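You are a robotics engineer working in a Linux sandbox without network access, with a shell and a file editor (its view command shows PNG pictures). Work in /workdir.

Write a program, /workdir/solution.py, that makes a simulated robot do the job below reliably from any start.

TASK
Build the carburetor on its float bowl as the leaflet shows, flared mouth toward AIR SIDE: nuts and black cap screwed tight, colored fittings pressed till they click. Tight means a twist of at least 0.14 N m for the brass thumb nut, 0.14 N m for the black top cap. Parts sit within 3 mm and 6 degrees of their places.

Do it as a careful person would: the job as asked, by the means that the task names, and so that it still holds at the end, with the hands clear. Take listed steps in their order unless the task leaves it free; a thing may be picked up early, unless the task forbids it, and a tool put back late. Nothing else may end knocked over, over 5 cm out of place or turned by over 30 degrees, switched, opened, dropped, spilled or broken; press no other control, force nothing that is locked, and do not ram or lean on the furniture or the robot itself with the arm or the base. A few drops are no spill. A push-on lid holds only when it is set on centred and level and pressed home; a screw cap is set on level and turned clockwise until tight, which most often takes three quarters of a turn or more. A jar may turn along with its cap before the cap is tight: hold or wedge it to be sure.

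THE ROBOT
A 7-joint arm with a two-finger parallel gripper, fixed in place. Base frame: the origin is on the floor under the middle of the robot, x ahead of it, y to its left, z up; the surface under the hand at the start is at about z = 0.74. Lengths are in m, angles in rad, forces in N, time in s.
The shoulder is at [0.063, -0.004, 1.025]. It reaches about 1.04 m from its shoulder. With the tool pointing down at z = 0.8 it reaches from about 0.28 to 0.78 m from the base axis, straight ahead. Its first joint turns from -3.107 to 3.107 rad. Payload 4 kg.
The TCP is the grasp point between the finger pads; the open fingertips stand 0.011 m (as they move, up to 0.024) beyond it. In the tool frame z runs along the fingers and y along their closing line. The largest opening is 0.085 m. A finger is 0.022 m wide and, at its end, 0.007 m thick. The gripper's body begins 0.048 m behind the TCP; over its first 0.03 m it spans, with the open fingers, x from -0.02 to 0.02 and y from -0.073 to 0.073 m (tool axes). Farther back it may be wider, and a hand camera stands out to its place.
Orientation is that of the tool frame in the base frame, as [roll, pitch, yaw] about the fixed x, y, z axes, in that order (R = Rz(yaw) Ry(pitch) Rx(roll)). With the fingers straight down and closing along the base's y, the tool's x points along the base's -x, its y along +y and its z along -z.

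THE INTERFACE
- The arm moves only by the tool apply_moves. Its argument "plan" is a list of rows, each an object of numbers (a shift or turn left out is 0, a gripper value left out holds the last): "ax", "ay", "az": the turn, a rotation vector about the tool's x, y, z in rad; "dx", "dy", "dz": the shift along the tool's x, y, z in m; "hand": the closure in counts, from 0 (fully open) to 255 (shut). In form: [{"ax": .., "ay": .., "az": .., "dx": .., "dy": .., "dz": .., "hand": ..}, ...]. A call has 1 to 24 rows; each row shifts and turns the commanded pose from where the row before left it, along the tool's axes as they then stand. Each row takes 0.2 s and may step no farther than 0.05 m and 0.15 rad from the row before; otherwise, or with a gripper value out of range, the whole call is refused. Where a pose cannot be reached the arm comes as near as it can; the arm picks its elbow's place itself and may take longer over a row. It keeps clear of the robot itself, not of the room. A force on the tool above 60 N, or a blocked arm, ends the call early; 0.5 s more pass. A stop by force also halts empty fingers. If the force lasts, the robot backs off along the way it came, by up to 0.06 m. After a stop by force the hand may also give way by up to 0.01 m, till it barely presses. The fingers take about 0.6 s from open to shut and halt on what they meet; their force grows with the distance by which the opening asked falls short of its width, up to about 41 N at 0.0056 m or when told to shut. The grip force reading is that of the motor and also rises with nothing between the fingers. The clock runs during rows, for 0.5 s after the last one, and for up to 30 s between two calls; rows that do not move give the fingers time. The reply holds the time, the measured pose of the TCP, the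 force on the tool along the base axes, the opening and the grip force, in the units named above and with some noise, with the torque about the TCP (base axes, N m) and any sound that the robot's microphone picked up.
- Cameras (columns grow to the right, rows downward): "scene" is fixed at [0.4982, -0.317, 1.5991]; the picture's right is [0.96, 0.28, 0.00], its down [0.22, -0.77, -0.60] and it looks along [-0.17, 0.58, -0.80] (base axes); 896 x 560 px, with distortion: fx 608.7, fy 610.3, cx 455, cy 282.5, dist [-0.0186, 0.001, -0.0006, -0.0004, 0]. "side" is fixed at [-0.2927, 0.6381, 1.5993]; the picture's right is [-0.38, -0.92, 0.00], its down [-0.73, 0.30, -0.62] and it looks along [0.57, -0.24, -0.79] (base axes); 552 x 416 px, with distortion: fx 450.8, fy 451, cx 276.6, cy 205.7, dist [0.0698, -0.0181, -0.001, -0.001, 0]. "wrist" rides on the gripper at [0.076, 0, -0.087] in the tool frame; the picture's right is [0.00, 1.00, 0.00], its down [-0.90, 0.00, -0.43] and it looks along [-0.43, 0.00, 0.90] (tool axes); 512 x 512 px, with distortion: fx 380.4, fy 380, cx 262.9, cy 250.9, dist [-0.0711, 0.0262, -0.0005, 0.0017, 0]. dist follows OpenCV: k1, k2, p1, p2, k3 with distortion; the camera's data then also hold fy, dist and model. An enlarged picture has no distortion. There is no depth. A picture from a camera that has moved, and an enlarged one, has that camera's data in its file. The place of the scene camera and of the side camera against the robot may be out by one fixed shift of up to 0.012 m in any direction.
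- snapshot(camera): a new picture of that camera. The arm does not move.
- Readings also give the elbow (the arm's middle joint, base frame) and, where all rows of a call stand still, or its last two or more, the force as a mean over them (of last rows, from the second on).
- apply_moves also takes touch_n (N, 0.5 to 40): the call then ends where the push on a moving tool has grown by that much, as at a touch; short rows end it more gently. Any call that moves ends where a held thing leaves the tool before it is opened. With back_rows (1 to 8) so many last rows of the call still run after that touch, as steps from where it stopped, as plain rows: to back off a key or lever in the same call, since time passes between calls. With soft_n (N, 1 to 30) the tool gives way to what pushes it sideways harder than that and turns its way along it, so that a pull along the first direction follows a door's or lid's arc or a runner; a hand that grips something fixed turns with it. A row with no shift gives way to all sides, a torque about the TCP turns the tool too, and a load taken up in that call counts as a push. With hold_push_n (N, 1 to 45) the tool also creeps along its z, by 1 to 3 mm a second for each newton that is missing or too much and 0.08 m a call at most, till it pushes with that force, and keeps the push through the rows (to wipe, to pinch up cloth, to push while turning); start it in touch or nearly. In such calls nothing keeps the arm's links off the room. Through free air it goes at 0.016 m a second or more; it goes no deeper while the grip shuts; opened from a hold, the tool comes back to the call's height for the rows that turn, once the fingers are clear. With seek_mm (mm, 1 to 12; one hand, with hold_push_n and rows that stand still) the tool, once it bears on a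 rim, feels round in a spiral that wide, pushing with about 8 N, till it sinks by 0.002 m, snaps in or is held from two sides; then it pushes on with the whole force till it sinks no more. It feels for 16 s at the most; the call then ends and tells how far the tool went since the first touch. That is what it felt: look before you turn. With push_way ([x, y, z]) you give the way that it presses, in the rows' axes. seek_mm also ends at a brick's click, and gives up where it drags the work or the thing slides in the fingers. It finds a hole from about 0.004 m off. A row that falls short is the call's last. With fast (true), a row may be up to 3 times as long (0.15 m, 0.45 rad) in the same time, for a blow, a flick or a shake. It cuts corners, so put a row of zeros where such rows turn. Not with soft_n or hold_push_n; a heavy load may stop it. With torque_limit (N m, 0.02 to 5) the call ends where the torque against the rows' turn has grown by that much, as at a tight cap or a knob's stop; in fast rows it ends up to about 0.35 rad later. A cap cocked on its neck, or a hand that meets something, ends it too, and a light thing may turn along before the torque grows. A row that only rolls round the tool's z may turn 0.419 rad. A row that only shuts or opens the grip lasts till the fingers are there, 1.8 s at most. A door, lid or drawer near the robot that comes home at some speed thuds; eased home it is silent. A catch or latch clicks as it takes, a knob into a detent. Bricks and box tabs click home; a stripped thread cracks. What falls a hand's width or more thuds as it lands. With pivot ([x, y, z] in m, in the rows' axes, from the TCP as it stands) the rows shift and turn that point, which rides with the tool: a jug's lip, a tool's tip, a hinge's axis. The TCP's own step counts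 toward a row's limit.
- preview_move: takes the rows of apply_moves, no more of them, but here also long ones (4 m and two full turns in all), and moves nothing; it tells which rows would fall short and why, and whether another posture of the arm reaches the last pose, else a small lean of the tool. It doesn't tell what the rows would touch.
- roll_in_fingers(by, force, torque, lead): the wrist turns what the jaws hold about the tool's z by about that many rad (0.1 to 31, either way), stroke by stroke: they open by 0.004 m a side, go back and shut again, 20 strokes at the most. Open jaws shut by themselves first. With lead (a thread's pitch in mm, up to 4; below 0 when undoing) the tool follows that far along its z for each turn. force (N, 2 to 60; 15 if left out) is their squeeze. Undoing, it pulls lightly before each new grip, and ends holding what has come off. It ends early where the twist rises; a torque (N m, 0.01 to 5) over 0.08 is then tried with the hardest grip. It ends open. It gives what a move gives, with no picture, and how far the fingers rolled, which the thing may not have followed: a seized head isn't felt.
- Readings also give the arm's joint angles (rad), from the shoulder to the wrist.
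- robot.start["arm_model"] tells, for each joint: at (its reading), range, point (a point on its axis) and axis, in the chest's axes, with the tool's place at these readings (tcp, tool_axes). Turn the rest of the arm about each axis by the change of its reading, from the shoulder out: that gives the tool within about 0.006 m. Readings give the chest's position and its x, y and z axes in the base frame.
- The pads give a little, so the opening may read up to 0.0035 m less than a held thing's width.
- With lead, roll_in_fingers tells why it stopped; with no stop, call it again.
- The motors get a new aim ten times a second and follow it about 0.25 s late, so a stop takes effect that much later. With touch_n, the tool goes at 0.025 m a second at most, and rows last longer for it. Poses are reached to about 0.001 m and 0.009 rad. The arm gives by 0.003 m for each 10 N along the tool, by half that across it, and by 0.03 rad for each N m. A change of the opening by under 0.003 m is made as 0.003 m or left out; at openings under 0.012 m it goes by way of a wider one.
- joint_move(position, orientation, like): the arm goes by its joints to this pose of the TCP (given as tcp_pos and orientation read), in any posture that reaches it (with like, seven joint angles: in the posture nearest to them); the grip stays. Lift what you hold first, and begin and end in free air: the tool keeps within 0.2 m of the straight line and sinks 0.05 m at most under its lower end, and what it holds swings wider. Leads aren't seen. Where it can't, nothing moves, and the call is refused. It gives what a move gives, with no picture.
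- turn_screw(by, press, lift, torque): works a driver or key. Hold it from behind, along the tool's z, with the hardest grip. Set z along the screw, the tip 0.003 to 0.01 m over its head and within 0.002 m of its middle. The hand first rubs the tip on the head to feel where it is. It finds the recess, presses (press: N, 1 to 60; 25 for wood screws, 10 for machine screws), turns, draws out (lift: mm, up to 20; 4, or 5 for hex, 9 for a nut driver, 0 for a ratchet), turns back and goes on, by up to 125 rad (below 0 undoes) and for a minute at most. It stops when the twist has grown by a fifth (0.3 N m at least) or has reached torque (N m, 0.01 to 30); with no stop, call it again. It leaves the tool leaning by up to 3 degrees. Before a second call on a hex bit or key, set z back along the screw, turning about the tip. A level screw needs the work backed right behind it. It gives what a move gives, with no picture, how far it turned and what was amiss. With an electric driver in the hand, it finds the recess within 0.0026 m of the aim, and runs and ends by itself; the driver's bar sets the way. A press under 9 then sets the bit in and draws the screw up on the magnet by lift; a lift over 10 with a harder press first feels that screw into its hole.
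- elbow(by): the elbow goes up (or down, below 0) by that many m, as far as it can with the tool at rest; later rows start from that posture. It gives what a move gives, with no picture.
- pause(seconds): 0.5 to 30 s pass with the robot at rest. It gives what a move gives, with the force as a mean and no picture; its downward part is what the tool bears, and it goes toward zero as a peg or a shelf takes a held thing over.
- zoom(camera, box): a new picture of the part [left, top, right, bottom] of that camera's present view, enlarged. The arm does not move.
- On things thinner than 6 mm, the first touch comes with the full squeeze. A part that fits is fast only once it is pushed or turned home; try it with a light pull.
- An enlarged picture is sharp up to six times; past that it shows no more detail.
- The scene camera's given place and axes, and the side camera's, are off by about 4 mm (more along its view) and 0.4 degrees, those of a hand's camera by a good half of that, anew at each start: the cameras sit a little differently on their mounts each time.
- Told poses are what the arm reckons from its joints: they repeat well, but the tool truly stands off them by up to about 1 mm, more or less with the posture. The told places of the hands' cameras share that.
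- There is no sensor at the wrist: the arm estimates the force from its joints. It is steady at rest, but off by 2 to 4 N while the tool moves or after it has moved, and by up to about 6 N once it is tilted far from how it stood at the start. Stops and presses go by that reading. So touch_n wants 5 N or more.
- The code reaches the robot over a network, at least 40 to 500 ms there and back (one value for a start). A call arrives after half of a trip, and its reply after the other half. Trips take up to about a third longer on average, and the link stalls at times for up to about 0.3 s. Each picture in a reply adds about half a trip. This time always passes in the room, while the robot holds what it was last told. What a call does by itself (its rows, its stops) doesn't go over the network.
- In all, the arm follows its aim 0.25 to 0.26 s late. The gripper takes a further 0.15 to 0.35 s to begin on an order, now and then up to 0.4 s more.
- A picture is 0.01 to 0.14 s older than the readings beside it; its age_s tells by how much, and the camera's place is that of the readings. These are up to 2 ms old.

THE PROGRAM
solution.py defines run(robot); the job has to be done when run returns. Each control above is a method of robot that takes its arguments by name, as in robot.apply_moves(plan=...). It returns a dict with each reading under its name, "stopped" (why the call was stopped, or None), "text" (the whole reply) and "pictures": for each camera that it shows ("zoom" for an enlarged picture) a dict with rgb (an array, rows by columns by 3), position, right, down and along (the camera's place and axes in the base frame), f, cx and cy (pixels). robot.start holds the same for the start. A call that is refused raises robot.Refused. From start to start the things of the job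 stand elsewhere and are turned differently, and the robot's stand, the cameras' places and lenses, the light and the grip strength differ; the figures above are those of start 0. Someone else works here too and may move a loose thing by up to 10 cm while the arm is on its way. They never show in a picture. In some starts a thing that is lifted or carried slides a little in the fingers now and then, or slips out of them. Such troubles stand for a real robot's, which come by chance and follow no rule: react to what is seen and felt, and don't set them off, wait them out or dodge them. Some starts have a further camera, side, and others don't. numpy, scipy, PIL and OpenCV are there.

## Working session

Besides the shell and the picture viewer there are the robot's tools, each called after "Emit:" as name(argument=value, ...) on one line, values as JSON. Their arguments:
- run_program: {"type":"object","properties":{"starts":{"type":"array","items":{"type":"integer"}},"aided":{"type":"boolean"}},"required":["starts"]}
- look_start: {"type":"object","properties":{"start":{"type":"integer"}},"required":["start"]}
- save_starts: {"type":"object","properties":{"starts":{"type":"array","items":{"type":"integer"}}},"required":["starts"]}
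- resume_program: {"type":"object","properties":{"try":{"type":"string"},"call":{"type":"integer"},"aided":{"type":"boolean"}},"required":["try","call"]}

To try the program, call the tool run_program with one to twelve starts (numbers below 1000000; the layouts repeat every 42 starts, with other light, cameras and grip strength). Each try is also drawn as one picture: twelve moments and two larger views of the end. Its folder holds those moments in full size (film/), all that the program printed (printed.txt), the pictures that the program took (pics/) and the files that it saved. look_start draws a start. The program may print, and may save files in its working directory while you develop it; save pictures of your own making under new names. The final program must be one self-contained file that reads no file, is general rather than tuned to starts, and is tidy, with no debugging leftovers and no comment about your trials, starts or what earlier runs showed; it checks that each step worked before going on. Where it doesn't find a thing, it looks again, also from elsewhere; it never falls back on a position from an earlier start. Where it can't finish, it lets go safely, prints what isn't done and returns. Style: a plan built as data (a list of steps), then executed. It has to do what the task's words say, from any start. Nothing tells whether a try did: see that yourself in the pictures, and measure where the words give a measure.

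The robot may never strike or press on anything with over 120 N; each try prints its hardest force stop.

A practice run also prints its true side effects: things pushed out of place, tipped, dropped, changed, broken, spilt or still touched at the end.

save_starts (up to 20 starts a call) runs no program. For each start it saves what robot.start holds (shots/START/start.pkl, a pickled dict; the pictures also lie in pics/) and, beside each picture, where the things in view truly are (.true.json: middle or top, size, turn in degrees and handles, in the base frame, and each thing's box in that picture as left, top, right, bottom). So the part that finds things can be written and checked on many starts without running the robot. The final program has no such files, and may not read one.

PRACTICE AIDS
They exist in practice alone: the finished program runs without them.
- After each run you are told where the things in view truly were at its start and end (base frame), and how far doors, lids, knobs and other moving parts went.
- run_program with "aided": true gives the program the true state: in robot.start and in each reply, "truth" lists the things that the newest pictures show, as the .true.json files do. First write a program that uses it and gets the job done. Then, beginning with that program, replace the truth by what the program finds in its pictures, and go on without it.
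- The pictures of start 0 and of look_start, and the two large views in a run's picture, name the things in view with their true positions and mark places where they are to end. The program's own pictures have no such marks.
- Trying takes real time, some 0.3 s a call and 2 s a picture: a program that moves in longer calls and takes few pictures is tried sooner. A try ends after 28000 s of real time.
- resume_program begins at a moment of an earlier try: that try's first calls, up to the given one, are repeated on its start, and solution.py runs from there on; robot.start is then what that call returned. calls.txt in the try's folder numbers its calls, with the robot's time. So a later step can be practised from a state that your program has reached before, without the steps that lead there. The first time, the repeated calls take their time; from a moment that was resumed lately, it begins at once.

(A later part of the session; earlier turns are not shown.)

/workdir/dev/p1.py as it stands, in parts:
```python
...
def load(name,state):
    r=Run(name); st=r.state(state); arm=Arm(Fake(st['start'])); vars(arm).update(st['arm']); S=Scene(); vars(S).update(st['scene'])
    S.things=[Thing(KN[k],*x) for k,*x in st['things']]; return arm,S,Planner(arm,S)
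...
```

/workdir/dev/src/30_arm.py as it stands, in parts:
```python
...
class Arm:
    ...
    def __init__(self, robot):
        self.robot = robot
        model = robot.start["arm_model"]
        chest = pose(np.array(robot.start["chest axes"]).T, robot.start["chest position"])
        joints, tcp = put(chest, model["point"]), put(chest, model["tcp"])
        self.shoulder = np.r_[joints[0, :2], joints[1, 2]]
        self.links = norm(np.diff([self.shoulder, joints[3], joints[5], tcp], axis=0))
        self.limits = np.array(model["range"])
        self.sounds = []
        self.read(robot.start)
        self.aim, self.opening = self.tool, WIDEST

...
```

Emit:
run_program(starts=[84,85,86,89,90,92,97,98,102,103,104,105], aided=false)

```text
start 84: the program ran to its end; ended at 1950 s after 1044 calls; force stops 0; side effects: none; picture: runs/042_start84/film.png
truly, at the start (base frame, m): black float middle [0.199, 0.536, 0.752], turned -26.0 degrees; black float middle [0.05, 0.708, 0.752], turned -46.0 degrees; green bowl gasket middle [0.071, 0.537, 0.755], turned -45.0 degrees; carburetor body middle [0.216, 0.371, 0.779], turned -81.0 degrees; throttle slide middle [0.566, 0.161, 0.769], turned 58.0 degrees; brass jet needle middle [0.553, 0.298, 0.778], turned -45.0 degrees; slide spring middle [0.381, 0.256, 0.752], turned 115.0 degrees; brass thumb nut middle [0.269, 0.567, 0.751], turned 107.0 degrees; brass thumb nut middle [0.181, 0.668, 0.751], turned -107.0 degrees; black top cap middle [0.617, 0.038, 0.758], turned -176.0 degrees; red cable boot middle [0.482, 0.135, 0.748], turned -155.0 degrees; blue choke plunger middle [0.341, 0.217, 0.748], turned -100.0 degrees; yellow vent cap middle [0.636, 0.212, 0.773], turned -45.0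 degrees; white fuel inlet middle [0.679, 0.17, 0.779], turned -45.0 degrees
truly, at the end (base frame, m): black float middle [0.423, 0.425, 0.776], turned -45.0 degrees; black float middle [0.447, 0.402, 0.776], turned -46.0 degrees; green bowl gasket middle [0.435, 0.414, 0.793], turned -45.0 degrees; carburetor body middle [0.434, 0.413, 0.834], turned -45.0 degrees; throttle slide middle [0.436, 0.414, 0.836], turned 86.0 degrees; brass jet needle middle [0.435, 0.415, 0.838], turned -19.0 degrees; slide spring middle [0.435, 0.414, 0.872], turned 115.0 degrees; brass thumb nut middle [0.48, 0.368, 0.815], turned -81.0 degrees; brass thumb nut middle [0.39, 0.459, 0.815], turned -81.0 degrees; black top cap middle [0.435, 0.414, 0.882], turned 21.0 degrees; red cable boot middle [0.435, 0.414, 0.903], turned -53.0 degrees; blue choke plunger middle [0.46, 0.44, 0.859], turned -83.0 degrees; yellow vent cap middle [0.408, 0.387, 0.859], turned 0.0 degrees; white fuel inlet middle [0.441, 0.38, 0.848], turned 30.0 degrees
Done: first float on its pin
second float on its pin: the float is no longer at its place
Done: second float on its pin
Done: gasket over the studs
Done: body over the studs
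Done: first thumb nut
Done: second thumb nut
Done: white inlet in the side boss
Done: blue choke in the rear boss
Done: yellow vent in the front boss
Done: slide in the tower
Done: needle in the slide
Done: spring in the slide
Done: black cap on the tower
Done: red boot on the cap

start 85: the program ran to its end; ended at 2323 s after 1025 calls; force stops 0; side effects: none; picture: runs/042_start85/film.png
truly, at the start (base frame, m): black float middle [0.404, 0.534, 0.752], turned 122.0 degrees; black float middle [0.379, 0.111, 0.752], turned -113.0 degrees; green bowl gasket middle [0.144, 0.462, 0.755], turned -43.0 degrees; carburetor body middle [0.285, 0.379, 0.779], turned 57.0 degrees; throttle slide middle [0.495, 0.029, 0.769], turned 47.0 degrees; brass jet needle middle [0.623, 0.227, 0.778], turned -45.0 degrees; slide spring middle [0.415, 0.354, 0.752], turned -129.0 degrees; brass thumb nut middle [0.258, 0.241, 0.751], turned -161.0 degrees; brass thumb nut middle [0.352, 0.484, 0.751], turned -21.0 degrees; black top cap middle [0.395, 0.246, 0.758], turned -68.0 degrees; red cable boot middle [0.468, 0.114, 0.748], turned -150.0 degrees; blue choke plunger middle [0.633, 0.34, 0.748], turned 76.0 degrees; yellow vent cap middle [0.707, 0.141, 0.773], turned -45.0 degrees; white fuel inlet middle [0.75, 0.099, 0.779], turned -45.0 degrees
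truly, at the end (base frame, m): black float middle [0.494, 0.355, 0.776], turned 135.0 degrees; black float middle [0.517, 0.331, 0.776], turned -45.0 degrees; green bowl gasket middle [0.505, 0.343, 0.793], turned 135.0 degrees; carburetor body middle [0.504, 0.342, 0.834], turned -45.0 degrees; throttle slide middle [0.505, 0.343, 0.836], turned 92.0 degrees; brass jet needle middle [0.505, 0.343, 0.838], turned -55.0 degrees; slide spring middle [0.506, 0.343, 0.872], turned -115.0 degrees; brass thumb nut middle [0.551, 0.298, 0.815], turned -82.0 degrees; brass thumb nut middle [0.46, 0.388, 0.815], turned -82.0 degrees; black top cap middle [0.505, 0.343, 0.882], turned 105.0 degrees; red cable boot middle [0.505, 0.343, 0.903], turned -60.0 degrees; blue choke plunger middle [0.531, 0.369, 0.859], turned -52.0 degrees; yellow vent cap middle [0.478, 0.317, 0.859], turned -16.0 degrees; white fuel inlet middle [0.511, 0.309, 0.848], turned 44.0 degrees
Done: first float on its pin
Done: second float on its pin
Done: gasket over the studs
Done: body over the studs
Done: first thumb nut
Done: second thumb nut
Done: white inlet in the side boss
Done: blue choke in the rear boss
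Done: yellow vent in the front boss
Done: slide in the tower
Done: needle in the slide
Done: spring in the slide
Done: black cap on the tower
Done: red boot on the cap

start 86: the program ran to its end; ended at 2091 s after 1010 calls; force stops 0; side effects: none; picture: runs/042_start86/film.png
truly, at the start (base frame, m): black float middle [0.255, 0.58, 0.752], turned -64.0 degrees; black float middle [-0.049, 0.537, 0.752], turned 90.0 degrees; green bowl gasket middle [0.034, 0.576, 0.755], turned -40.0 degrees; carburetor body middle [0.343, 0.276, 0.779], turned -169.0 degrees; throttle slide middle [0.637, 0.314, 0.769], turned -27.0 degrees; brass jet needle middle [0.517, 0.333, 0.778], turned -45.0 degrees; slide spring middle [0.765, 0.163, 0.752], turned -107.0 degrees; brass thumb nut middle [0.316, 0.434, 0.751], turned 79.0 degrees; brass thumb nut middle [0.329, 0.566, 0.751], turned -121.0 degrees; black top cap middle [0.499, 0.127, 0.758], turned -31.0 degrees; red cable boot middle [0.478, 0.576, 0.748], turned -150.0 degrees; blue choke plunger middle [0.484, 0.247, 0.748], turned -11.0 degrees; yellow vent cap middle [0.601, 0.248, 0.773], turned -45.0 degrees; white fuel inlet middle [0.643, 0.205, 0.779], turned -45.0 degrees
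truly, at the end (base frame, m): black float middle [0.387, 0.461, 0.776], turned -44.0 degrees; black float middle [0.411, 0.438, 0.776], turned -45.0 degrees; green bowl gasket middle [0.399, 0.449, 0.793], turned -45.0 degrees; carburetor body middle [0.398, 0.448, 0.834], turned -45.0 degrees; throttle slide middle [0.4, 0.45, 0.836], turned 66.0 degrees; brass jet needle middle [0.4, 0.45, 0.838], turned 60.0 degrees; slide spring middle [0.4, 0.45, 0.872], turned -64.0 degrees; brass thumb nut middle [0.445, 0.404, 0.815], turned 1.0 degrees; brass thumb nut middle [0.354, 0.494, 0.815], turned -57.0 degrees; black top cap middle [0.4, 0.45, 0.882], turned 153.0 degrees; red cable boot middle [0.4, 0.45, 0.903], turned -49.0 degrees; blue choke plunger middle [0.425, 0.475, 0.859], turned -84.0 degrees; yellow vent cap middle [0.373, 0.423, 0.859], turned -30.0 degrees; white fuel inlet middle [0.405, 0.416, 0.848], turned 29.0 degrees
Done: first float on its pin
Done: second float on its pin
Done: gasket over the studs
Done: body over the studs
Done: first thumb nut
second thumb nut: the thumb nut is no longer at its place
Done: second thumb nut
Done: white inlet in the side boss
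Done: blue choke in the rear boss
Done: yellow vent in the front boss
Done: slide in the tower
Done: needle in the slide
Done: spring in the slide
Done: black cap on the tower
Done: red boot on the cap

start 89: the program ran to its end; ended at 1824 s after 1029 calls; force stops 0; side effects: none; picture: runs/042_start89/film.png
truly, at the start (base frame, m): black float middle [0.46, -0.085, 0.752], turned -82.0 degrees; black float middle [0.334, -0.007, 0.752], turned -139.0 degrees; green bowl gasket middle [0.38, 0.33, 0.755], turned -90.0 degrees; carburetor body middle [0.483, 0.119, 0.779], turned -169.0 degrees; throttle slide middle [0.362, -0.225, 0.769], turned 15.0 degrees; brass jet needle middle [0.551, -0.181, 0.778], turned -90.0 degrees; slide spring middle [0.44, -0.392, 0.752], turned -54.0 degrees; brass thumb nut middle [0.441, -0.007, 0.751], turned 156.0 degrees; brass thumb nut middle [0.345, 0.154, 0.751], turned -126.0 degrees; black top cap middle [0.525, -0.477, 0.758], turned 64.0 degrees; red cable boot middle [0.486, -0.139, 0.748], turned 55.0 degrees; blue choke plunger middle [0.623, -0.163, 0.748], turned 175.0 degrees; yellow vent cap middle [0.55, -0.3, 0.773], turned -90.0 degrees; white fuel inlet middle [0.55, -0.36, 0.779], turned -90.0 degrees; tip-up leaflet middle [0.771, -0.255, 0.873], turned 90.0 degrees
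truly, at the end (base frame, m): black float middle [0.55, 0.002, 0.776], turned -89.0 degrees; black float middle [0.549, -0.032, 0.776], turned -88.0 degrees; green bowl gasket middle [0.55, -0.015, 0.793], turned 90.0 degrees; carburetor body middle [0.549, -0.015, 0.834], turned -90.0 degrees; throttle slide middle [0.551, -0.015, 0.836], turned 45.0 degrees; brass jet needle middle [0.55, -0.015, 0.838], turned -135.0 degrees; slide spring middle [0.551, -0.015, 0.872], turned -10.0 degrees; brass thumb nut middle [0.55, -0.079, 0.815], turned 35.0 degrees; brass thumb nut middle [0.55, 0.049, 0.815], turned -132.0 degrees; black top cap middle [0.551, -0.015, 0.882], turned -103.0 degrees; red cable boot middle [0.551, -0.015, 0.903], turned -101.0 degrees; blue choke plunger middle [0.587, -0.015, 0.859], turned -55.0 degrees; yellow vent cap middle [0.513, -0.015, 0.859], turned -61.0 degrees; white fuel inlet middle [0.53, -0.043, 0.848], turned -2.0 degrees
Done: first float on its pin
Done: second float on its pin
Done: gasket over the studs
Done: body over the studs
Done: first thumb nut
Done: second thumb nut
Done: white inlet in the side boss
Done: blue choke in the rear boss
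Done: yellow vent in the front boss
Done: slide in the tower
Done: needle in the slide
Done: spring in the slide
Done: black cap on the tower
Done: red boot on the cap

start 90: the program ran to its end; ended at 1706 s after 943 calls; force stops 0; side effects: none; picture: runs/042_start90/film.png
truly, at the start (base frame, m): black float middle [0.482, 0.316, 0.752], turned 70.0 degrees; black float middle [0.311, 0.411, 0.752], turned -81.0 degrees; green bowl gasket middle [0.176, 0.505, 0.755], turned -46.0 degrees; carburetor body middle [0.351, 0.564, 0.779], turned 174.0 degrees; throttle slide middle [0.558, -0.004, 0.769], turned 153.0 degrees; brass jet needle middle [0.659, 0.262, 0.778], turned -45.0 degrees; slide spring middle [0.59, 0.139, 0.752], turned 57.0 degrees; brass thumb nut middle [0.241, 0.378, 0.751], turned 48.0 degrees; brass thumb nut middle [0.234, 0.697, 0.751], turned 82.0 degrees; black top cap middle [0.653, 0.368, 0.758], turned -171.0 degrees; red cable boot middle [0.448, 0.158, 0.748], turned 103.0 degrees; blue choke plunger middle [0.405, 0.324, 0.748], turned -134.0 degrees; yellow vent cap middle [0.742, 0.177, 0.773], turned -45.0 degrees; white fuel inlet middle [0.785, 0.135, 0.779], turned -45.0 degrees
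truly, at the end (base frame, m): black float middle [0.529, 0.389, 0.776], turned 137.0 degrees; black float middle [0.553, 0.367, 0.776], turned -45.0 degrees; green bowl gasket middle [0.541, 0.378, 0.793], turned 135.0 degrees; carburetor body middle [0.539, 0.377, 0.834], turned -45.0 degrees; throttle slide middle [0.541, 0.378, 0.836], turned -165.0 degrees; brass jet needle middle [0.541, 0.378, 0.838], turned 45.0 degrees; slide spring middle [0.541, 0.378, 0.872], turned 86.0 degrees; brass thumb nut middle [0.586, 0.333, 0.815], turned -97.0 degrees; brass thumb nut middle [0.496, 0.424, 0.815], turned -68.0 degrees; black top cap middle [0.54, 0.379, 0.882], turned -27.0 degrees; red cable boot middle [0.54, 0.379, 0.903], turned 144.0 degrees; blue choke plunger middle [0.566, 0.404, 0.859], turned -113.0 degrees; yellow vent cap middle [0.514, 0.352, 0.859], turned 29.0 degrees; white fuel inlet middle [0.546, 0.345, 0.848], turned 29.0 degrees
Done: first float on its pin
Done: second float on its pin
Done: gasket over the studs
Done: body over the studs
Done: first thumb nut
Done: second thumb nut
Done: white inlet in the side boss
Done: blue choke in the rear boss
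Done: yellow vent in the front boss
Done: slide in the tower
Done: needle in the slide
Done: spring in the slide
Done: black cap on the tower
Done: red boot on the cap

start 92: the program ran to its end; ended at 2061 s after 1026 calls; force stops 0; side effects: none; picture: runs/042_start92/film.png
truly, at the start (base frame, m): black float middle [0.001, 0.57, 0.752], turned 73.0 degrees; black float middle [0.268, 0.372, 0.752], turned 125.0 degrees; green bowl gasket middle [0.106, 0.573, 0.755], turned -45.0 degrees; carburetor body middle [0.366, 0.58, 0.779], turned -43.0 degrees; throttle slide middle [0.448, 0.347, 0.769], turned -137.0 degrees; brass jet needle middle [0.588, 0.333, 0.778], turned -45.0 degrees; slide spring middle [0.491, 0.095, 0.752], turned 33.0 degrees; brass thumb nut middle [0.266, 0.455, 0.751], turned 127.0 degrees; brass thumb nut middle [-0.028, 0.625, 0.751], turned -39.0 degrees; black top cap middle [0.515, 0.155, 0.758], turned -58.0 degrees; red cable boot middle [0.528, 0.302, 0.748], turned 165.0 degrees; blue choke plunger middle [0.381, 0.207, 0.748], turned 143.0 degrees; yellow vent cap middle [0.672, 0.248, 0.773], turned -45.0 degrees; white fuel inlet middle [0.714, 0.205, 0.779], turned -45.0 degrees
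truly, at the end (base frame, m): black float middle [0.482, 0.437, 0.776], turned -44.0 degrees; black float middle [0.458, 0.461, 0.776], turned 134.0 degrees; green bowl gasket middle [0.47, 0.45, 0.793], turned -45.0 degrees; carburetor body middle [0.469, 0.447, 0.834], turned -45.0 degrees; throttle slide middle [0.47, 0.449, 0.836], turned -138.0 degrees; brass jet needle middle [0.47, 0.449, 0.838], turned -33.0 degrees; slide spring middle [0.47, 0.448, 0.872], turned 62.0 degrees; brass thumb nut middle [0.425, 0.494, 0.815], turned -91.0 degrees; brass thumb nut middle [0.515, 0.404, 0.815], turned -126.0 degrees; black top cap middle [0.47, 0.449, 0.882], turned 124.0 degrees; red cable boot middle [0.47, 0.449, 0.903], turned -56.0 degrees; blue choke plunger middle [0.496, 0.474, 0.859], turned 4.0 degrees; yellow vent cap middle [0.443, 0.422, 0.859], turned -31.0 degrees; white fuel inlet middle [0.475, 0.415, 0.848], turned 30.0 degrees
Done: first float on its pin
Done: second float on its pin
Done: gasket over the studs
Done: body over the studs
Done: first thumb nut
Done: second thumb nut
Done: white inlet in the side boss
Done: blue choke in the rear boss
Done: yellow vent in the front boss
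Done: slide in the tower
Done: needle in the slide
Done: spring in the slide
black cap on the tower: the black top cap is no longer at its place
Done: black cap on the tower
Done: red boot on the cap

start 97: the program ran to its end; ended at 1878 s after 1002 calls; force stops 0; side effects: none; picture: runs/042_start97/film.png
truly, at the start (base frame, m): black float middle [0.509, 0.146, 0.752], turned 115.0 degrees; black float middle [0.34, 0.605, 0.752], turned 121.0 degrees; green bowl gasket middle [0.141, 0.467, 0.755], turned -45.0 degrees; carburetor body middle [0.385, 0.449, 0.779], turned 35.0 degrees; throttle slide middle [0.608, 0.022, 0.769], turned -73.0 degrees; brass jet needle middle [0.623, 0.227, 0.778], turned -45.0 degrees; slide spring middle [0.631, -0.084, 0.752], turned 132.0 degrees; brass thumb nut middle [0.417, 0.266, 0.751], turned 148.0 degrees; brass thumb nut middle [0.227, 0.369, 0.751], turned 28.0 degrees; black top cap middle [0.353, 0.175, 0.758], turned -3.0 degrees; red cable boot middle [0.434, 0.125, 0.748], turned 168.0 degrees; blue choke plunger middle [0.675, 0.254, 0.748], turned -95.0 degrees; yellow vent cap middle [0.707, 0.142, 0.773], turned -45.0 degrees; white fuel inlet middle [0.75, 0.099, 0.779], turned -45.0 degrees
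truly, at the end (base frame, m): black float middle [0.495, 0.354, 0.776], turned 133.0 degrees; black float middle [0.518, 0.331, 0.776], turned 135.0 degrees; green bowl gasket middle [0.506, 0.343, 0.793], turned 135.0 degrees; carburetor body middle [0.504, 0.342, 0.834], turned -45.0 degrees; throttle slide middle [0.505, 0.343, 0.836], turned -46.0 degrees; brass jet needle middle [0.505, 0.343, 0.838], turned -33.0 degrees; slide spring middle [0.505, 0.342, 0.872], turned 177.0 degrees; brass thumb nut middle [0.551, 0.298, 0.815], turned -115.0 degrees; brass thumb nut middle [0.46, 0.388, 0.815], turned -100.0 degrees; black top cap middle [0.505, 0.343, 0.882], turned 126.0 degrees; red cable boot middle [0.505, 0.343, 0.903], turned -60.0 degrees; blue choke plunger middle [0.531, 0.369, 0.859], turned -65.0 degrees; yellow vent cap middle [0.478, 0.316, 0.859], turned -29.0 degrees; white fuel inlet middle [0.511, 0.309, 0.848], turned 46.0 degrees
Done: first float on its pin
Done: second float on its pin
Done: gasket over the studs
Done: body over the studs
Done: first thumb nut
Done: second thumb nut
Done: white inlet in the side boss
Done: blue choke in the rear boss
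Done: yellow vent in the front boss
Done: slide in the tower
Done: needle in the slide
Done: spring in the slide
Done: black cap on the tower
Done: red boot on the cap

start 98: the program ran to its end; ended at 1752 s after 971 calls; force stops 0; side effects: none; picture: runs/042_start98/film.png
truly, at the start (base frame, m): black float middle [0.279, 0.533, 0.752], turned 29.0 degrees; black float middle [0.219, 0.46, 0.752], turned 112.0 degrees; green bowl gasket middle [0.037, 0.57, 0.755], turned -46.0 degrees; carburetor body middle [0.342, 0.288, 0.779], turned -135.0 degrees; throttle slide middle [0.532, 0.179, 0.769], turned 27.0 degrees; brass jet needle middle [0.517, 0.333, 0.778], turned -45.0 degrees; slide spring middle [0.504, 0.095, 0.752], turned -158.0 degrees; brass thumb nut middle [0.38, 0.606, 0.751], turned 44.0 degrees; brass thumb nut middle [0.139, 0.459, 0.751], turned 120.0 degrees; black top cap middle [0.442, 0.156, 0.758], turned -24.0 degrees; red cable boot middle [0.7, 0.246, 0.748], turned 18.0 degrees; blue choke plunger middle [0.633, 0.106, 0.748], turned -143.0 degrees; yellow vent cap middle [0.601, 0.248, 0.773], turned -45.0 degrees; white fuel inlet middle [0.643, 0.205, 0.779], turned -45.0 degrees
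truly, at the end (base frame, m): black float middle [0.388, 0.461, 0.776], turned -44.0 degrees; black float middle [0.41, 0.438, 0.776], turned 132.0 degrees; green bowl gasket middle [0.4, 0.45, 0.793], turned -45.0 degrees; carburetor body middle [0.398, 0.448, 0.834], turned -45.0 degrees; throttle slide middle [0.4, 0.45, 0.836], turned 71.0 degrees; brass jet needle middle [0.4, 0.451, 0.838], turned 50.0 degrees; slide spring middle [0.4, 0.451, 0.872], turned -111.0 degrees; brass thumb nut middle [0.354, 0.494, 0.815], turned -87.0 degrees; brass thumb nut middle [0.445, 0.404, 0.815], turned -111.0 degrees; black top cap middle [0.399, 0.45, 0.882], turned 157.0 degrees; red cable boot middle [0.399, 0.45, 0.903], turned -48.0 degrees; blue choke plunger middle [0.425, 0.475, 0.859], turned -35.0 degrees; yellow vent cap middle [0.372, 0.423, 0.859], turned 46.0 degrees; white fuel inlet middle [0.405, 0.416, 0.848], turned 44.0 degrees
Done: first float on its pin
Done: second float on its pin
Done: gasket over the studs
Done: body over the studs
Done: first thumb nut
second thumb nut: the thumb nut is no longer at its place
Done: second thumb nut
Done: white inlet in the side boss
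Done: blue choke in the rear boss
Done: yellow vent in the front boss
Done: slide in the tower
Done: needle in the slide
Done: spring in the slide
Done: black cap on the tower
Done: red boot on the cap

start 102: the program ran to its end; ended at 1949 s after 984 calls; force stops 0; side effects: none; picture: runs/042_start102/film.png
truly, at the start (base frame, m): black float middle [0.263, 0.332, 0.752], turned -126.0 degrees; black float middle [0.186, 0.735, 0.752], turned -30.0 degrees; green bowl gasket middle [0.141, 0.537, 0.755], turned -45.0 degrees; carburetor body middle [0.378, 0.546, 0.779], turned -135.0 degrees; throttle slide middle [0.563, 0.073, 0.769], turned -51.0 degrees; brass jet needle middle [0.623, 0.298, 0.778], turned -45.0 degrees; slide spring middle [0.655, 0.173, 0.752], turned 153.0 degrees; brass thumb nut middle [0.286, 0.573, 0.751], turned -76.0 degrees; brass thumb nut middle [0.072, 0.475, 0.751], turned -48.0 degrees; black top cap middle [0.354, 0.343, 0.758], turned 72.0 degrees; red cable boot middle [0.43, 0.206, 0.748], turned -124.0 degrees; blue choke plunger middle [0.501, 0.27, 0.748], turned -87.0 degrees; yellow vent cap middle [0.707, 0.212, 0.773], turned -45.0 degrees; white fuel inlet middle [0.75, 0.17, 0.779], turned -45.0 degrees
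truly, at the end (base frame, m): black float middle [0.517, 0.403, 0.776], turned 134.0 degrees; black float middle [0.493, 0.425, 0.776], turned -45.0 degrees; green bowl gasket middle [0.505, 0.414, 0.793], turned 135.0 degrees; carburetor body middle [0.504, 0.413, 0.834], turned -45.0 degrees; throttle slide middle [0.505, 0.414, 0.836], turned -21.0 degrees; slide spring middle [0.506, 0.414, 0.872], turned -175.0 degrees; brass thumb nut middle [0.46, 0.459, 0.815], turned -55.0 degrees; brass thumb nut middle [0.551, 0.369, 0.815], turned -85.0 degrees; black top cap middle [0.505, 0.414, 0.881], turned 138.0 degrees; red cable boot middle [0.505, 0.414, 0.903], turned -73.0 degrees; blue choke plunger middle [0.531, 0.439, 0.859], turned -80.0 degrees; yellow vent cap middle [0.478, 0.387, 0.859], turned -36.0 degrees; white fuel inlet middle [0.511, 0.38, 0.848], turned 16.0 degrees
Done: first float on its pin
Done: second float on its pin
Done: gasket over the studs
Done: body over the studs
Done: first thumb nut
Done: second thumb nut
Done: white inlet in the side boss
Done: blue choke in the rear boss
Done: yellow vent in the front boss
Done: slide in the tower
Done: needle in the slide
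Done: spring in the slide
Done: black cap on the tower
Done: red boot on the cap

start 103: the program ran to its end; ended at 1811 s after 961 calls; force stops 0; side effects: none; picture: runs/042_start103/film.png
truly, at the start (base frame, m): black float middle [0.443, -0.049, 0.752], turned 115.0 degrees; black float middle [0.39, 0.052, 0.752], turned -21.0 degrees; green bowl gasket middle [0.383, 0.181, 0.755], turned -87.0 degrees; carburetor body middle [0.556, 0.178, 0.779], turned -26.0 degrees; throttle slide middle [0.343, -0.368, 0.769], turned 168.0 degrees; brass jet needle middle [0.551, -0.331, 0.778], turned -90.0 degrees; slide spring middle [0.453, -0.256, 0.752], turned -159.0 degrees; brass thumb nut middle [0.578, -0.042, 0.751], turned 163.0 degrees; brass thumb nut middle [0.428, -0.159, 0.751], turned -92.0 degrees; black top cap middle [0.427, -0.338, 0.758], turned 122.0 degrees; red cable boot middle [0.397, -0.609, 0.748], turned -127.0 degrees; blue choke plunger middle [0.49, -0.445, 0.748], turned -90.0 degrees; yellow vent cap middle [0.55, -0.45, 0.773], turned -90.0 degrees; white fuel inlet middle [0.55, -0.51, 0.779], turned -90.0 degrees
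truly, at the end (base frame, m): black float middle [0.55, -0.182, 0.776], turned 90.0 degrees; black float middle [0.55, -0.148, 0.776], turned -90.0 degrees; green bowl gasket middle [0.55, -0.166, 0.793], turned 90.0 degrees; carburetor body middle [0.548, -0.165, 0.834], turned -90.0 degrees; throttle slide middle [0.55, -0.164, 0.836], turned -161.0 degrees; brass jet needle middle [0.55, -0.164, 0.838], turned -37.0 degrees; slide spring middle [0.55, -0.165, 0.872], turned -141.0 degrees; brass thumb nut middle [0.55, -0.101, 0.815], turned 51.0 degrees; brass thumb nut middle [0.55, -0.229, 0.815], turned -131.0 degrees; black top cap middle [0.55, -0.165, 0.882], turned -61.0 degrees; red cable boot middle [0.55, -0.165, 0.903], turned -118.0 degrees; blue choke plunger middle [0.586, -0.165, 0.859], turned 37.0 degrees; yellow vent cap middle [0.512, -0.165, 0.859], turned -44.0 degrees; white fuel inlet middle [0.53, -0.193, 0.848], turned 0.0 degrees
Done: first float on its pin
second float on its pin: the float is no longer at its place
Done: second float on its pin
Done: gasket over the studs
Done: body over the studs
Done: first thumb nut
Done: second thumb nut
Done: white inlet in the side boss
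Done: blue choke in the rear boss
Done: yellow vent in the front boss
Done: slide in the tower
Done: needle in the slide
Done: spring in the slide
Done: black cap on the tower
Done: red boot on the cap

start 104: the program ran to its end; ended at 2061 s after 1080 calls; force stops 0; side effects: none; picture: runs/042_start104/film.png
truly, at the start (base frame, m): black float middle [0.54, 0.158, 0.752], turned -88.0 degrees; black float middle [0.386, 0.61, 0.752], turned -84.0 degrees; green bowl gasket middle [0.177, 0.502, 0.755], turned -45.0 degrees; carburetor body middle [0.396, 0.332, 0.779], turned 76.0 degrees; throttle slide middle [0.858, 0.127, 0.769], turned 35.0 degrees; brass jet needle middle [0.659, 0.262, 0.778], turned -45.0 degrees; slide spring middle [0.582, 0.045, 0.752], turned -124.0 degrees; brass thumb nut middle [0.257, 0.676, 0.751], turned -86.0 degrees; brass thumb nut middle [0.509, 0.53, 0.751], turned -178.0 degrees; black top cap middle [0.566, 0.239, 0.758], turned 90.0 degrees; red cable boot middle [0.479, 0.265, 0.748], turned 29.0 degrees; blue choke plunger middle [0.646, 0.048, 0.748], turned -40.0 degrees; yellow vent cap middle [0.742, 0.177, 0.773], turned -45.0 degrees; white fuel inlet middle [0.785, 0.135, 0.779], turned -45.0 degrees
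truly, at the end (base frame, m): black float middle [0.53, 0.389, 0.776], turned -45.0 degrees; black float middle [0.553, 0.367, 0.776], turned -43.0 degrees; green bowl gasket middle [0.541, 0.378, 0.793], turned 135.0 degrees; carburetor body middle [0.539, 0.378, 0.834], turned -45.0 degrees; throttle slide middle [0.54, 0.379, 0.836], turned 75.0 degrees; brass jet needle middle [0.54, 0.379, 0.838], turned -53.0 degrees; brass thumb nut middle [0.496, 0.424, 0.815], turned 77.0 degrees; brass thumb nut middle [0.586, 0.333, 0.815], turned -67.0 degrees; black top cap middle [0.54, 0.379, 0.882], turned -112.0 degrees; red cable boot middle [0.54, 0.379, 0.903], turned 129.0 degrees; blue choke plunger middle [0.566, 0.404, 0.859], turned -110.0 degrees; yellow vent cap middle [0.514, 0.352, 0.859], turned 15.0 degrees; white fuel inlet middle [0.546, 0.345, 0.848], turned 15.0 degrees
Done: first float on its pin
second float on its pin: the float is no longer at its place
Done: second float on its pin
Done: gasket over the studs
Done: body over the studs
first thumb nut: the thumb nut slipped out of the fingers
Done: first thumb nut
Done: second thumb nut
Done: white inlet in the side boss
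Done: blue choke in the rear boss
Done: yellow vent in the front boss
Done: slide in the tower
Done: needle in the slide
Done: spring in the slide
Done: black cap on the tower
Done: red boot on the cap

start 105: the program ran to its end; ended at 2016 s after 1078 calls; force stops 0; side effects: none; picture: runs/042_start105/film.png
truly, at the start (base frame, m): black float middle [0.428, -0.206, 0.752], turned 69.0 degrees; black float middle [0.571, 0.098, 0.752], turned 17.0 degrees; green bowl gasket middle [0.38, 0.28, 0.755], turned -90.0 degrees; carburetor body middle [0.389, -0.012, 0.779], turned -156.0 degrees; throttle slide middle [0.632, -0.163, 0.769], turned -64.0 degrees; brass jet needle middle [0.551, -0.23, 0.778], turned -90.0 degrees; slide spring middle [0.374, -0.282, 0.752], turned 146.0 degrees; brass thumb nut middle [0.501, 0.251, 0.751], turned 18.0 degrees; brass thumb nut middle [0.29, 0.24, 0.751], turned -31.0 degrees; black top cap middle [0.586, -0.512, 0.758], turned 52.0 degrees; red cable boot middle [0.486, -0.202, 0.748], turned 24.0 degrees; blue choke plunger middle [0.368, -0.386, 0.748], turned 76.0 degrees; yellow vent cap middle [0.55, -0.35, 0.773], turned -90.0 degrees; white fuel inlet middle [0.55, -0.41, 0.779], turned -90.0 degrees
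truly, at the end (base frame, m): black float middle [0.55, -0.081, 0.776], turned 88.0 degrees; black float middle [0.549, -0.049, 0.776], turned 90.0 degrees; green bowl gasket middle [0.55, -0.065, 0.793], turned 90.0 degrees; carburetor body middle [0.548, -0.065, 0.834], turned -90.0 degrees; throttle slide middle [0.551, -0.065, 0.836], turned 10.0 degrees; brass jet needle middle [0.551, -0.065, 0.838], turned -23.0 degrees; slide spring middle [0.55, -0.066, 0.872], turned 176.0 degrees; brass thumb nut middle [0.55, -0.129, 0.815], turned -140.0 degrees; brass thumb nut middle [0.55, -0.001, 0.815], turned -124.0 degrees; black top cap middle [0.55, -0.065, 0.882], turned -121.0 degrees; red cable boot middle [0.55, -0.065, 0.903], turned 101.0 degrees; blue choke plunger middle [0.586, -0.065, 0.859], turned -154.0 degrees; yellow vent cap middle [0.512, -0.065, 0.859], turned -42.0 degrees; white fuel inlet middle [0.531, -0.093, 0.848], turned 1.0 degrees
Done: first float on its pin
Done: second float on its pin
Done: gasket over the studs
Done: body over the studs
Done: first thumb nut
Done: second thumb nut
Done: white inlet in the side boss
Done: blue choke in the rear boss
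Done: yellow vent in the front boss
Done: slide in the tower
Done: needle in the slide
Done: spring in the slide
Done: black cap on the tower
Done: red boot on the cap
```

```bash
cd /workdir; ls runs/042_start104 runs/042_start104/film; ls runs/042_start104/pics | wc -l; head -c 600 runs/042_start104/calls.txt; echo; grep -ci "click\|snap" runs/042*/calls.txt; grep -il "crack\|thud" runs/042*/calls.txt
```

```text
runs/042_start104:
calls.txt
film
film.png
pics
printed.txt
solution.py

runs/042_start104/film:
00_0s.png
01_35s.png
02_145s.png
03_211s.png
04_343s.png
05_491s.png
06_753s.png
07_1029s.png
08_1268s.png
09_1486s.png
10_1833s.png
11_2061s.png
418
1 1.3 s apply_moves
2 8.0 s joint_move
3 8.1 s snapshot
4 10.5 s joint_move
5 10.6 s snapshot
6 12.9 s joint_move
7 13.0 s snapshot
8 14.9 s joint_move
9 15.1 s snapshot
10 17.2 s joint_move
11 17.3 s snapshot
12 19.6 s joint_move
13 19.8 s snapshot
14 21.7 s joint_move
15 21.8 s snapshot
16 24.8 s apply_moves
17 24.9 s snapshot
18 26.9 s joint_move
19 27.0 s snapshot
20 27.3 s snapshot
21 27.5 s snapshot
22 34.9 s joint_move
23 35.0 s zoom
24 44.2 s joint_move
25 44.3 s zoom
26 57.3 s joint_move
27 57.4 s zoom
28 66.5 s joint_move
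29 66.6 s zoom
30 76.9 s joint_move
31 77.0 s zoom
32 78.5 s j
runs/042_start102/calls.txt:11
runs/042_start103/calls.txt:11
runs/042_start104/calls.txt:11
runs/042_start105/calls.txt:11
runs/042_start84/calls.txt:11
runs/042_start85/calls.txt:11
runs/042_start86/calls.txt:11
runs/042_start89/calls.txt:11
runs/042_start90/calls.txt:11
runs/042_start92/calls.txt:11
runs/042_start97/calls.txt:11
runs/042_start98/calls.txt:11
```

View /workdir/runs/042_start104/film.png

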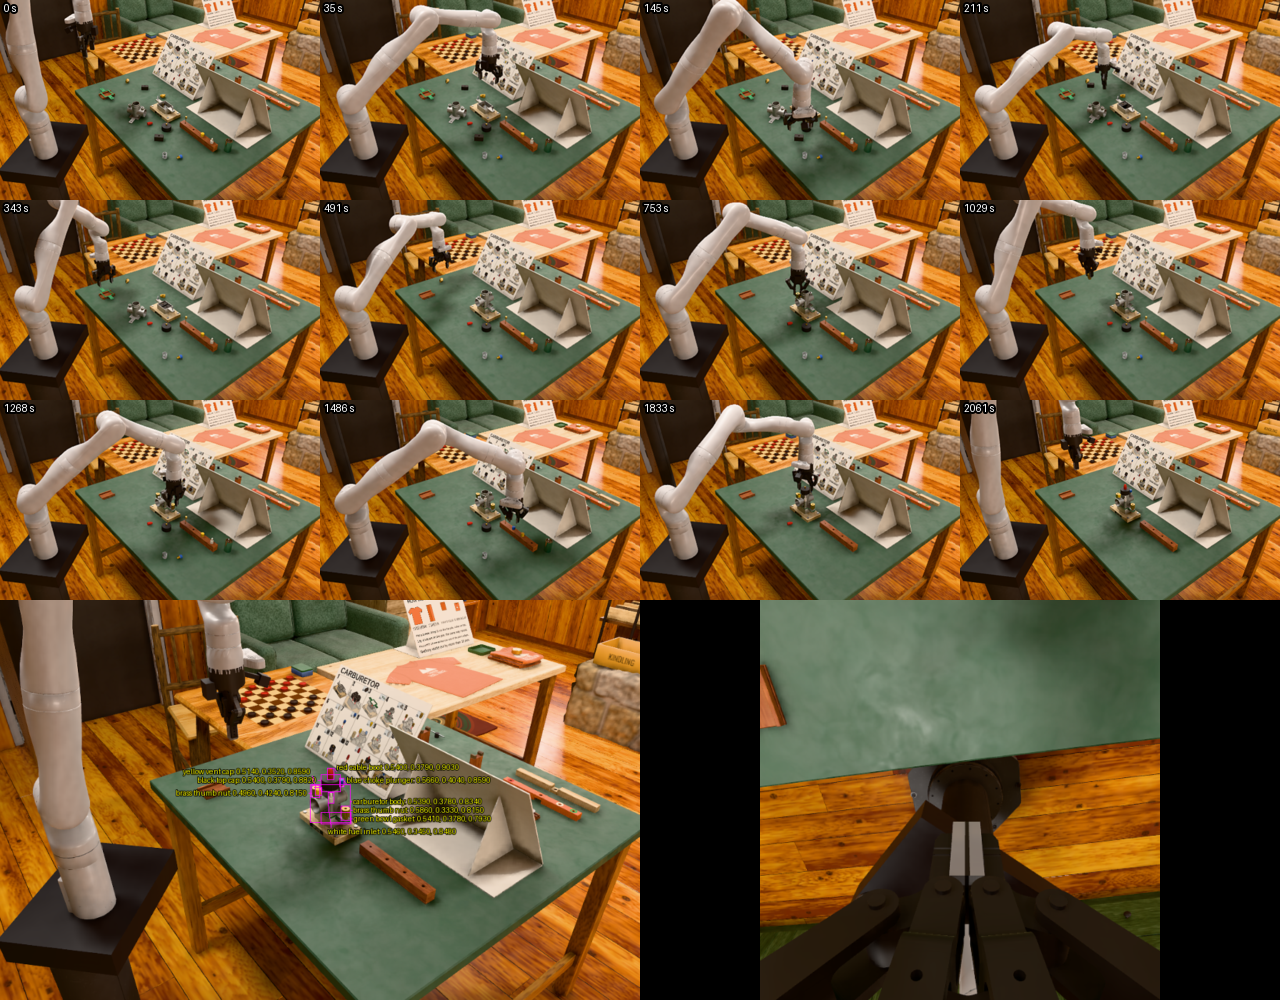

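```bash
cd /workdir; cat > dev/tower.py <<'EOF'
"tower.py RUNDIR x y : the wrist pictures that look at the tower from close by, late in the run"
import sys, glob, json, numpy as np, cv2
run, x, y = sys.argv[1], float(sys.argv[2]), float(sys.argv[3])
P = np.array([x, y, 0.875]); out = []
for f in sorted(glob.glob(run + '/pics/*zoom*.png'), key=lambda f: int(f.split('/')[-1].split('_')[0])):
    j = json.load(open(f[:-4] + '.json')); d = P - j['position']
    u, v, w = d @ j['right'], d @ j['down'], d @ j['along']
    im = cv2.imread(f); px, py = j['f'] * u / w + j['cx'], j['f'] * v / w + j['cy']
    if 0 < w < .3 and .2 * im.shape[1] < px < .8 * im.shape[1] and .1 * im.shape[0] < py < .9 * im.shape[0]:
        r = int(j['f'] * .035 / w); c = cv2.getRectSubPix(im, (2 * r, 2 * r), (px, py)); c = cv2.resize(c, (200, 200), interpolation=cv2.INTER_AREA)
        cv2.putText(c, f.split('/')[-1][:4], (3, 14), 0, .5, (0, 255, 255), 1); out.append(c)
out = out[-int(sys.argv[5]):][:int(sys.argv[6])]
cv2.imwrite(sys.argv[4], np.hstack(out))
EOF
python3 dev/tower.py runs/042_start104 0.54 0.379 dev/a.png 13 7; python3 dev/tower.py runs/042_start102 0.505 0.414 dev/b.png 13 7; python3 -c "
import cv2,numpy as np; cv2.imwrite('dev/a.png',np.vstack([cv2.imread('dev/a.png'),cv2.imread('dev/b.png')]))"; cat runs/042_start104/printed.txt | head -3; grep -i "snap\|click" runs/042_start104/calls.txt | head -12
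```

```text
Done: first float on its pin
second float on its pin: the float is no longer at its place
Done: second float on its pin
3 8.1 s snapshot
5 10.6 s snapshot
7 13.0 s snapshot
9 15.1 s snapshot
11 17.3 s snapshot
13 19.8 s snapshot
15 21.8 s snapshot
17 24.9 s snapshot
19 27.0 s snapshot
20 27.3 s snapshot
21 27.5 s snapshot
```

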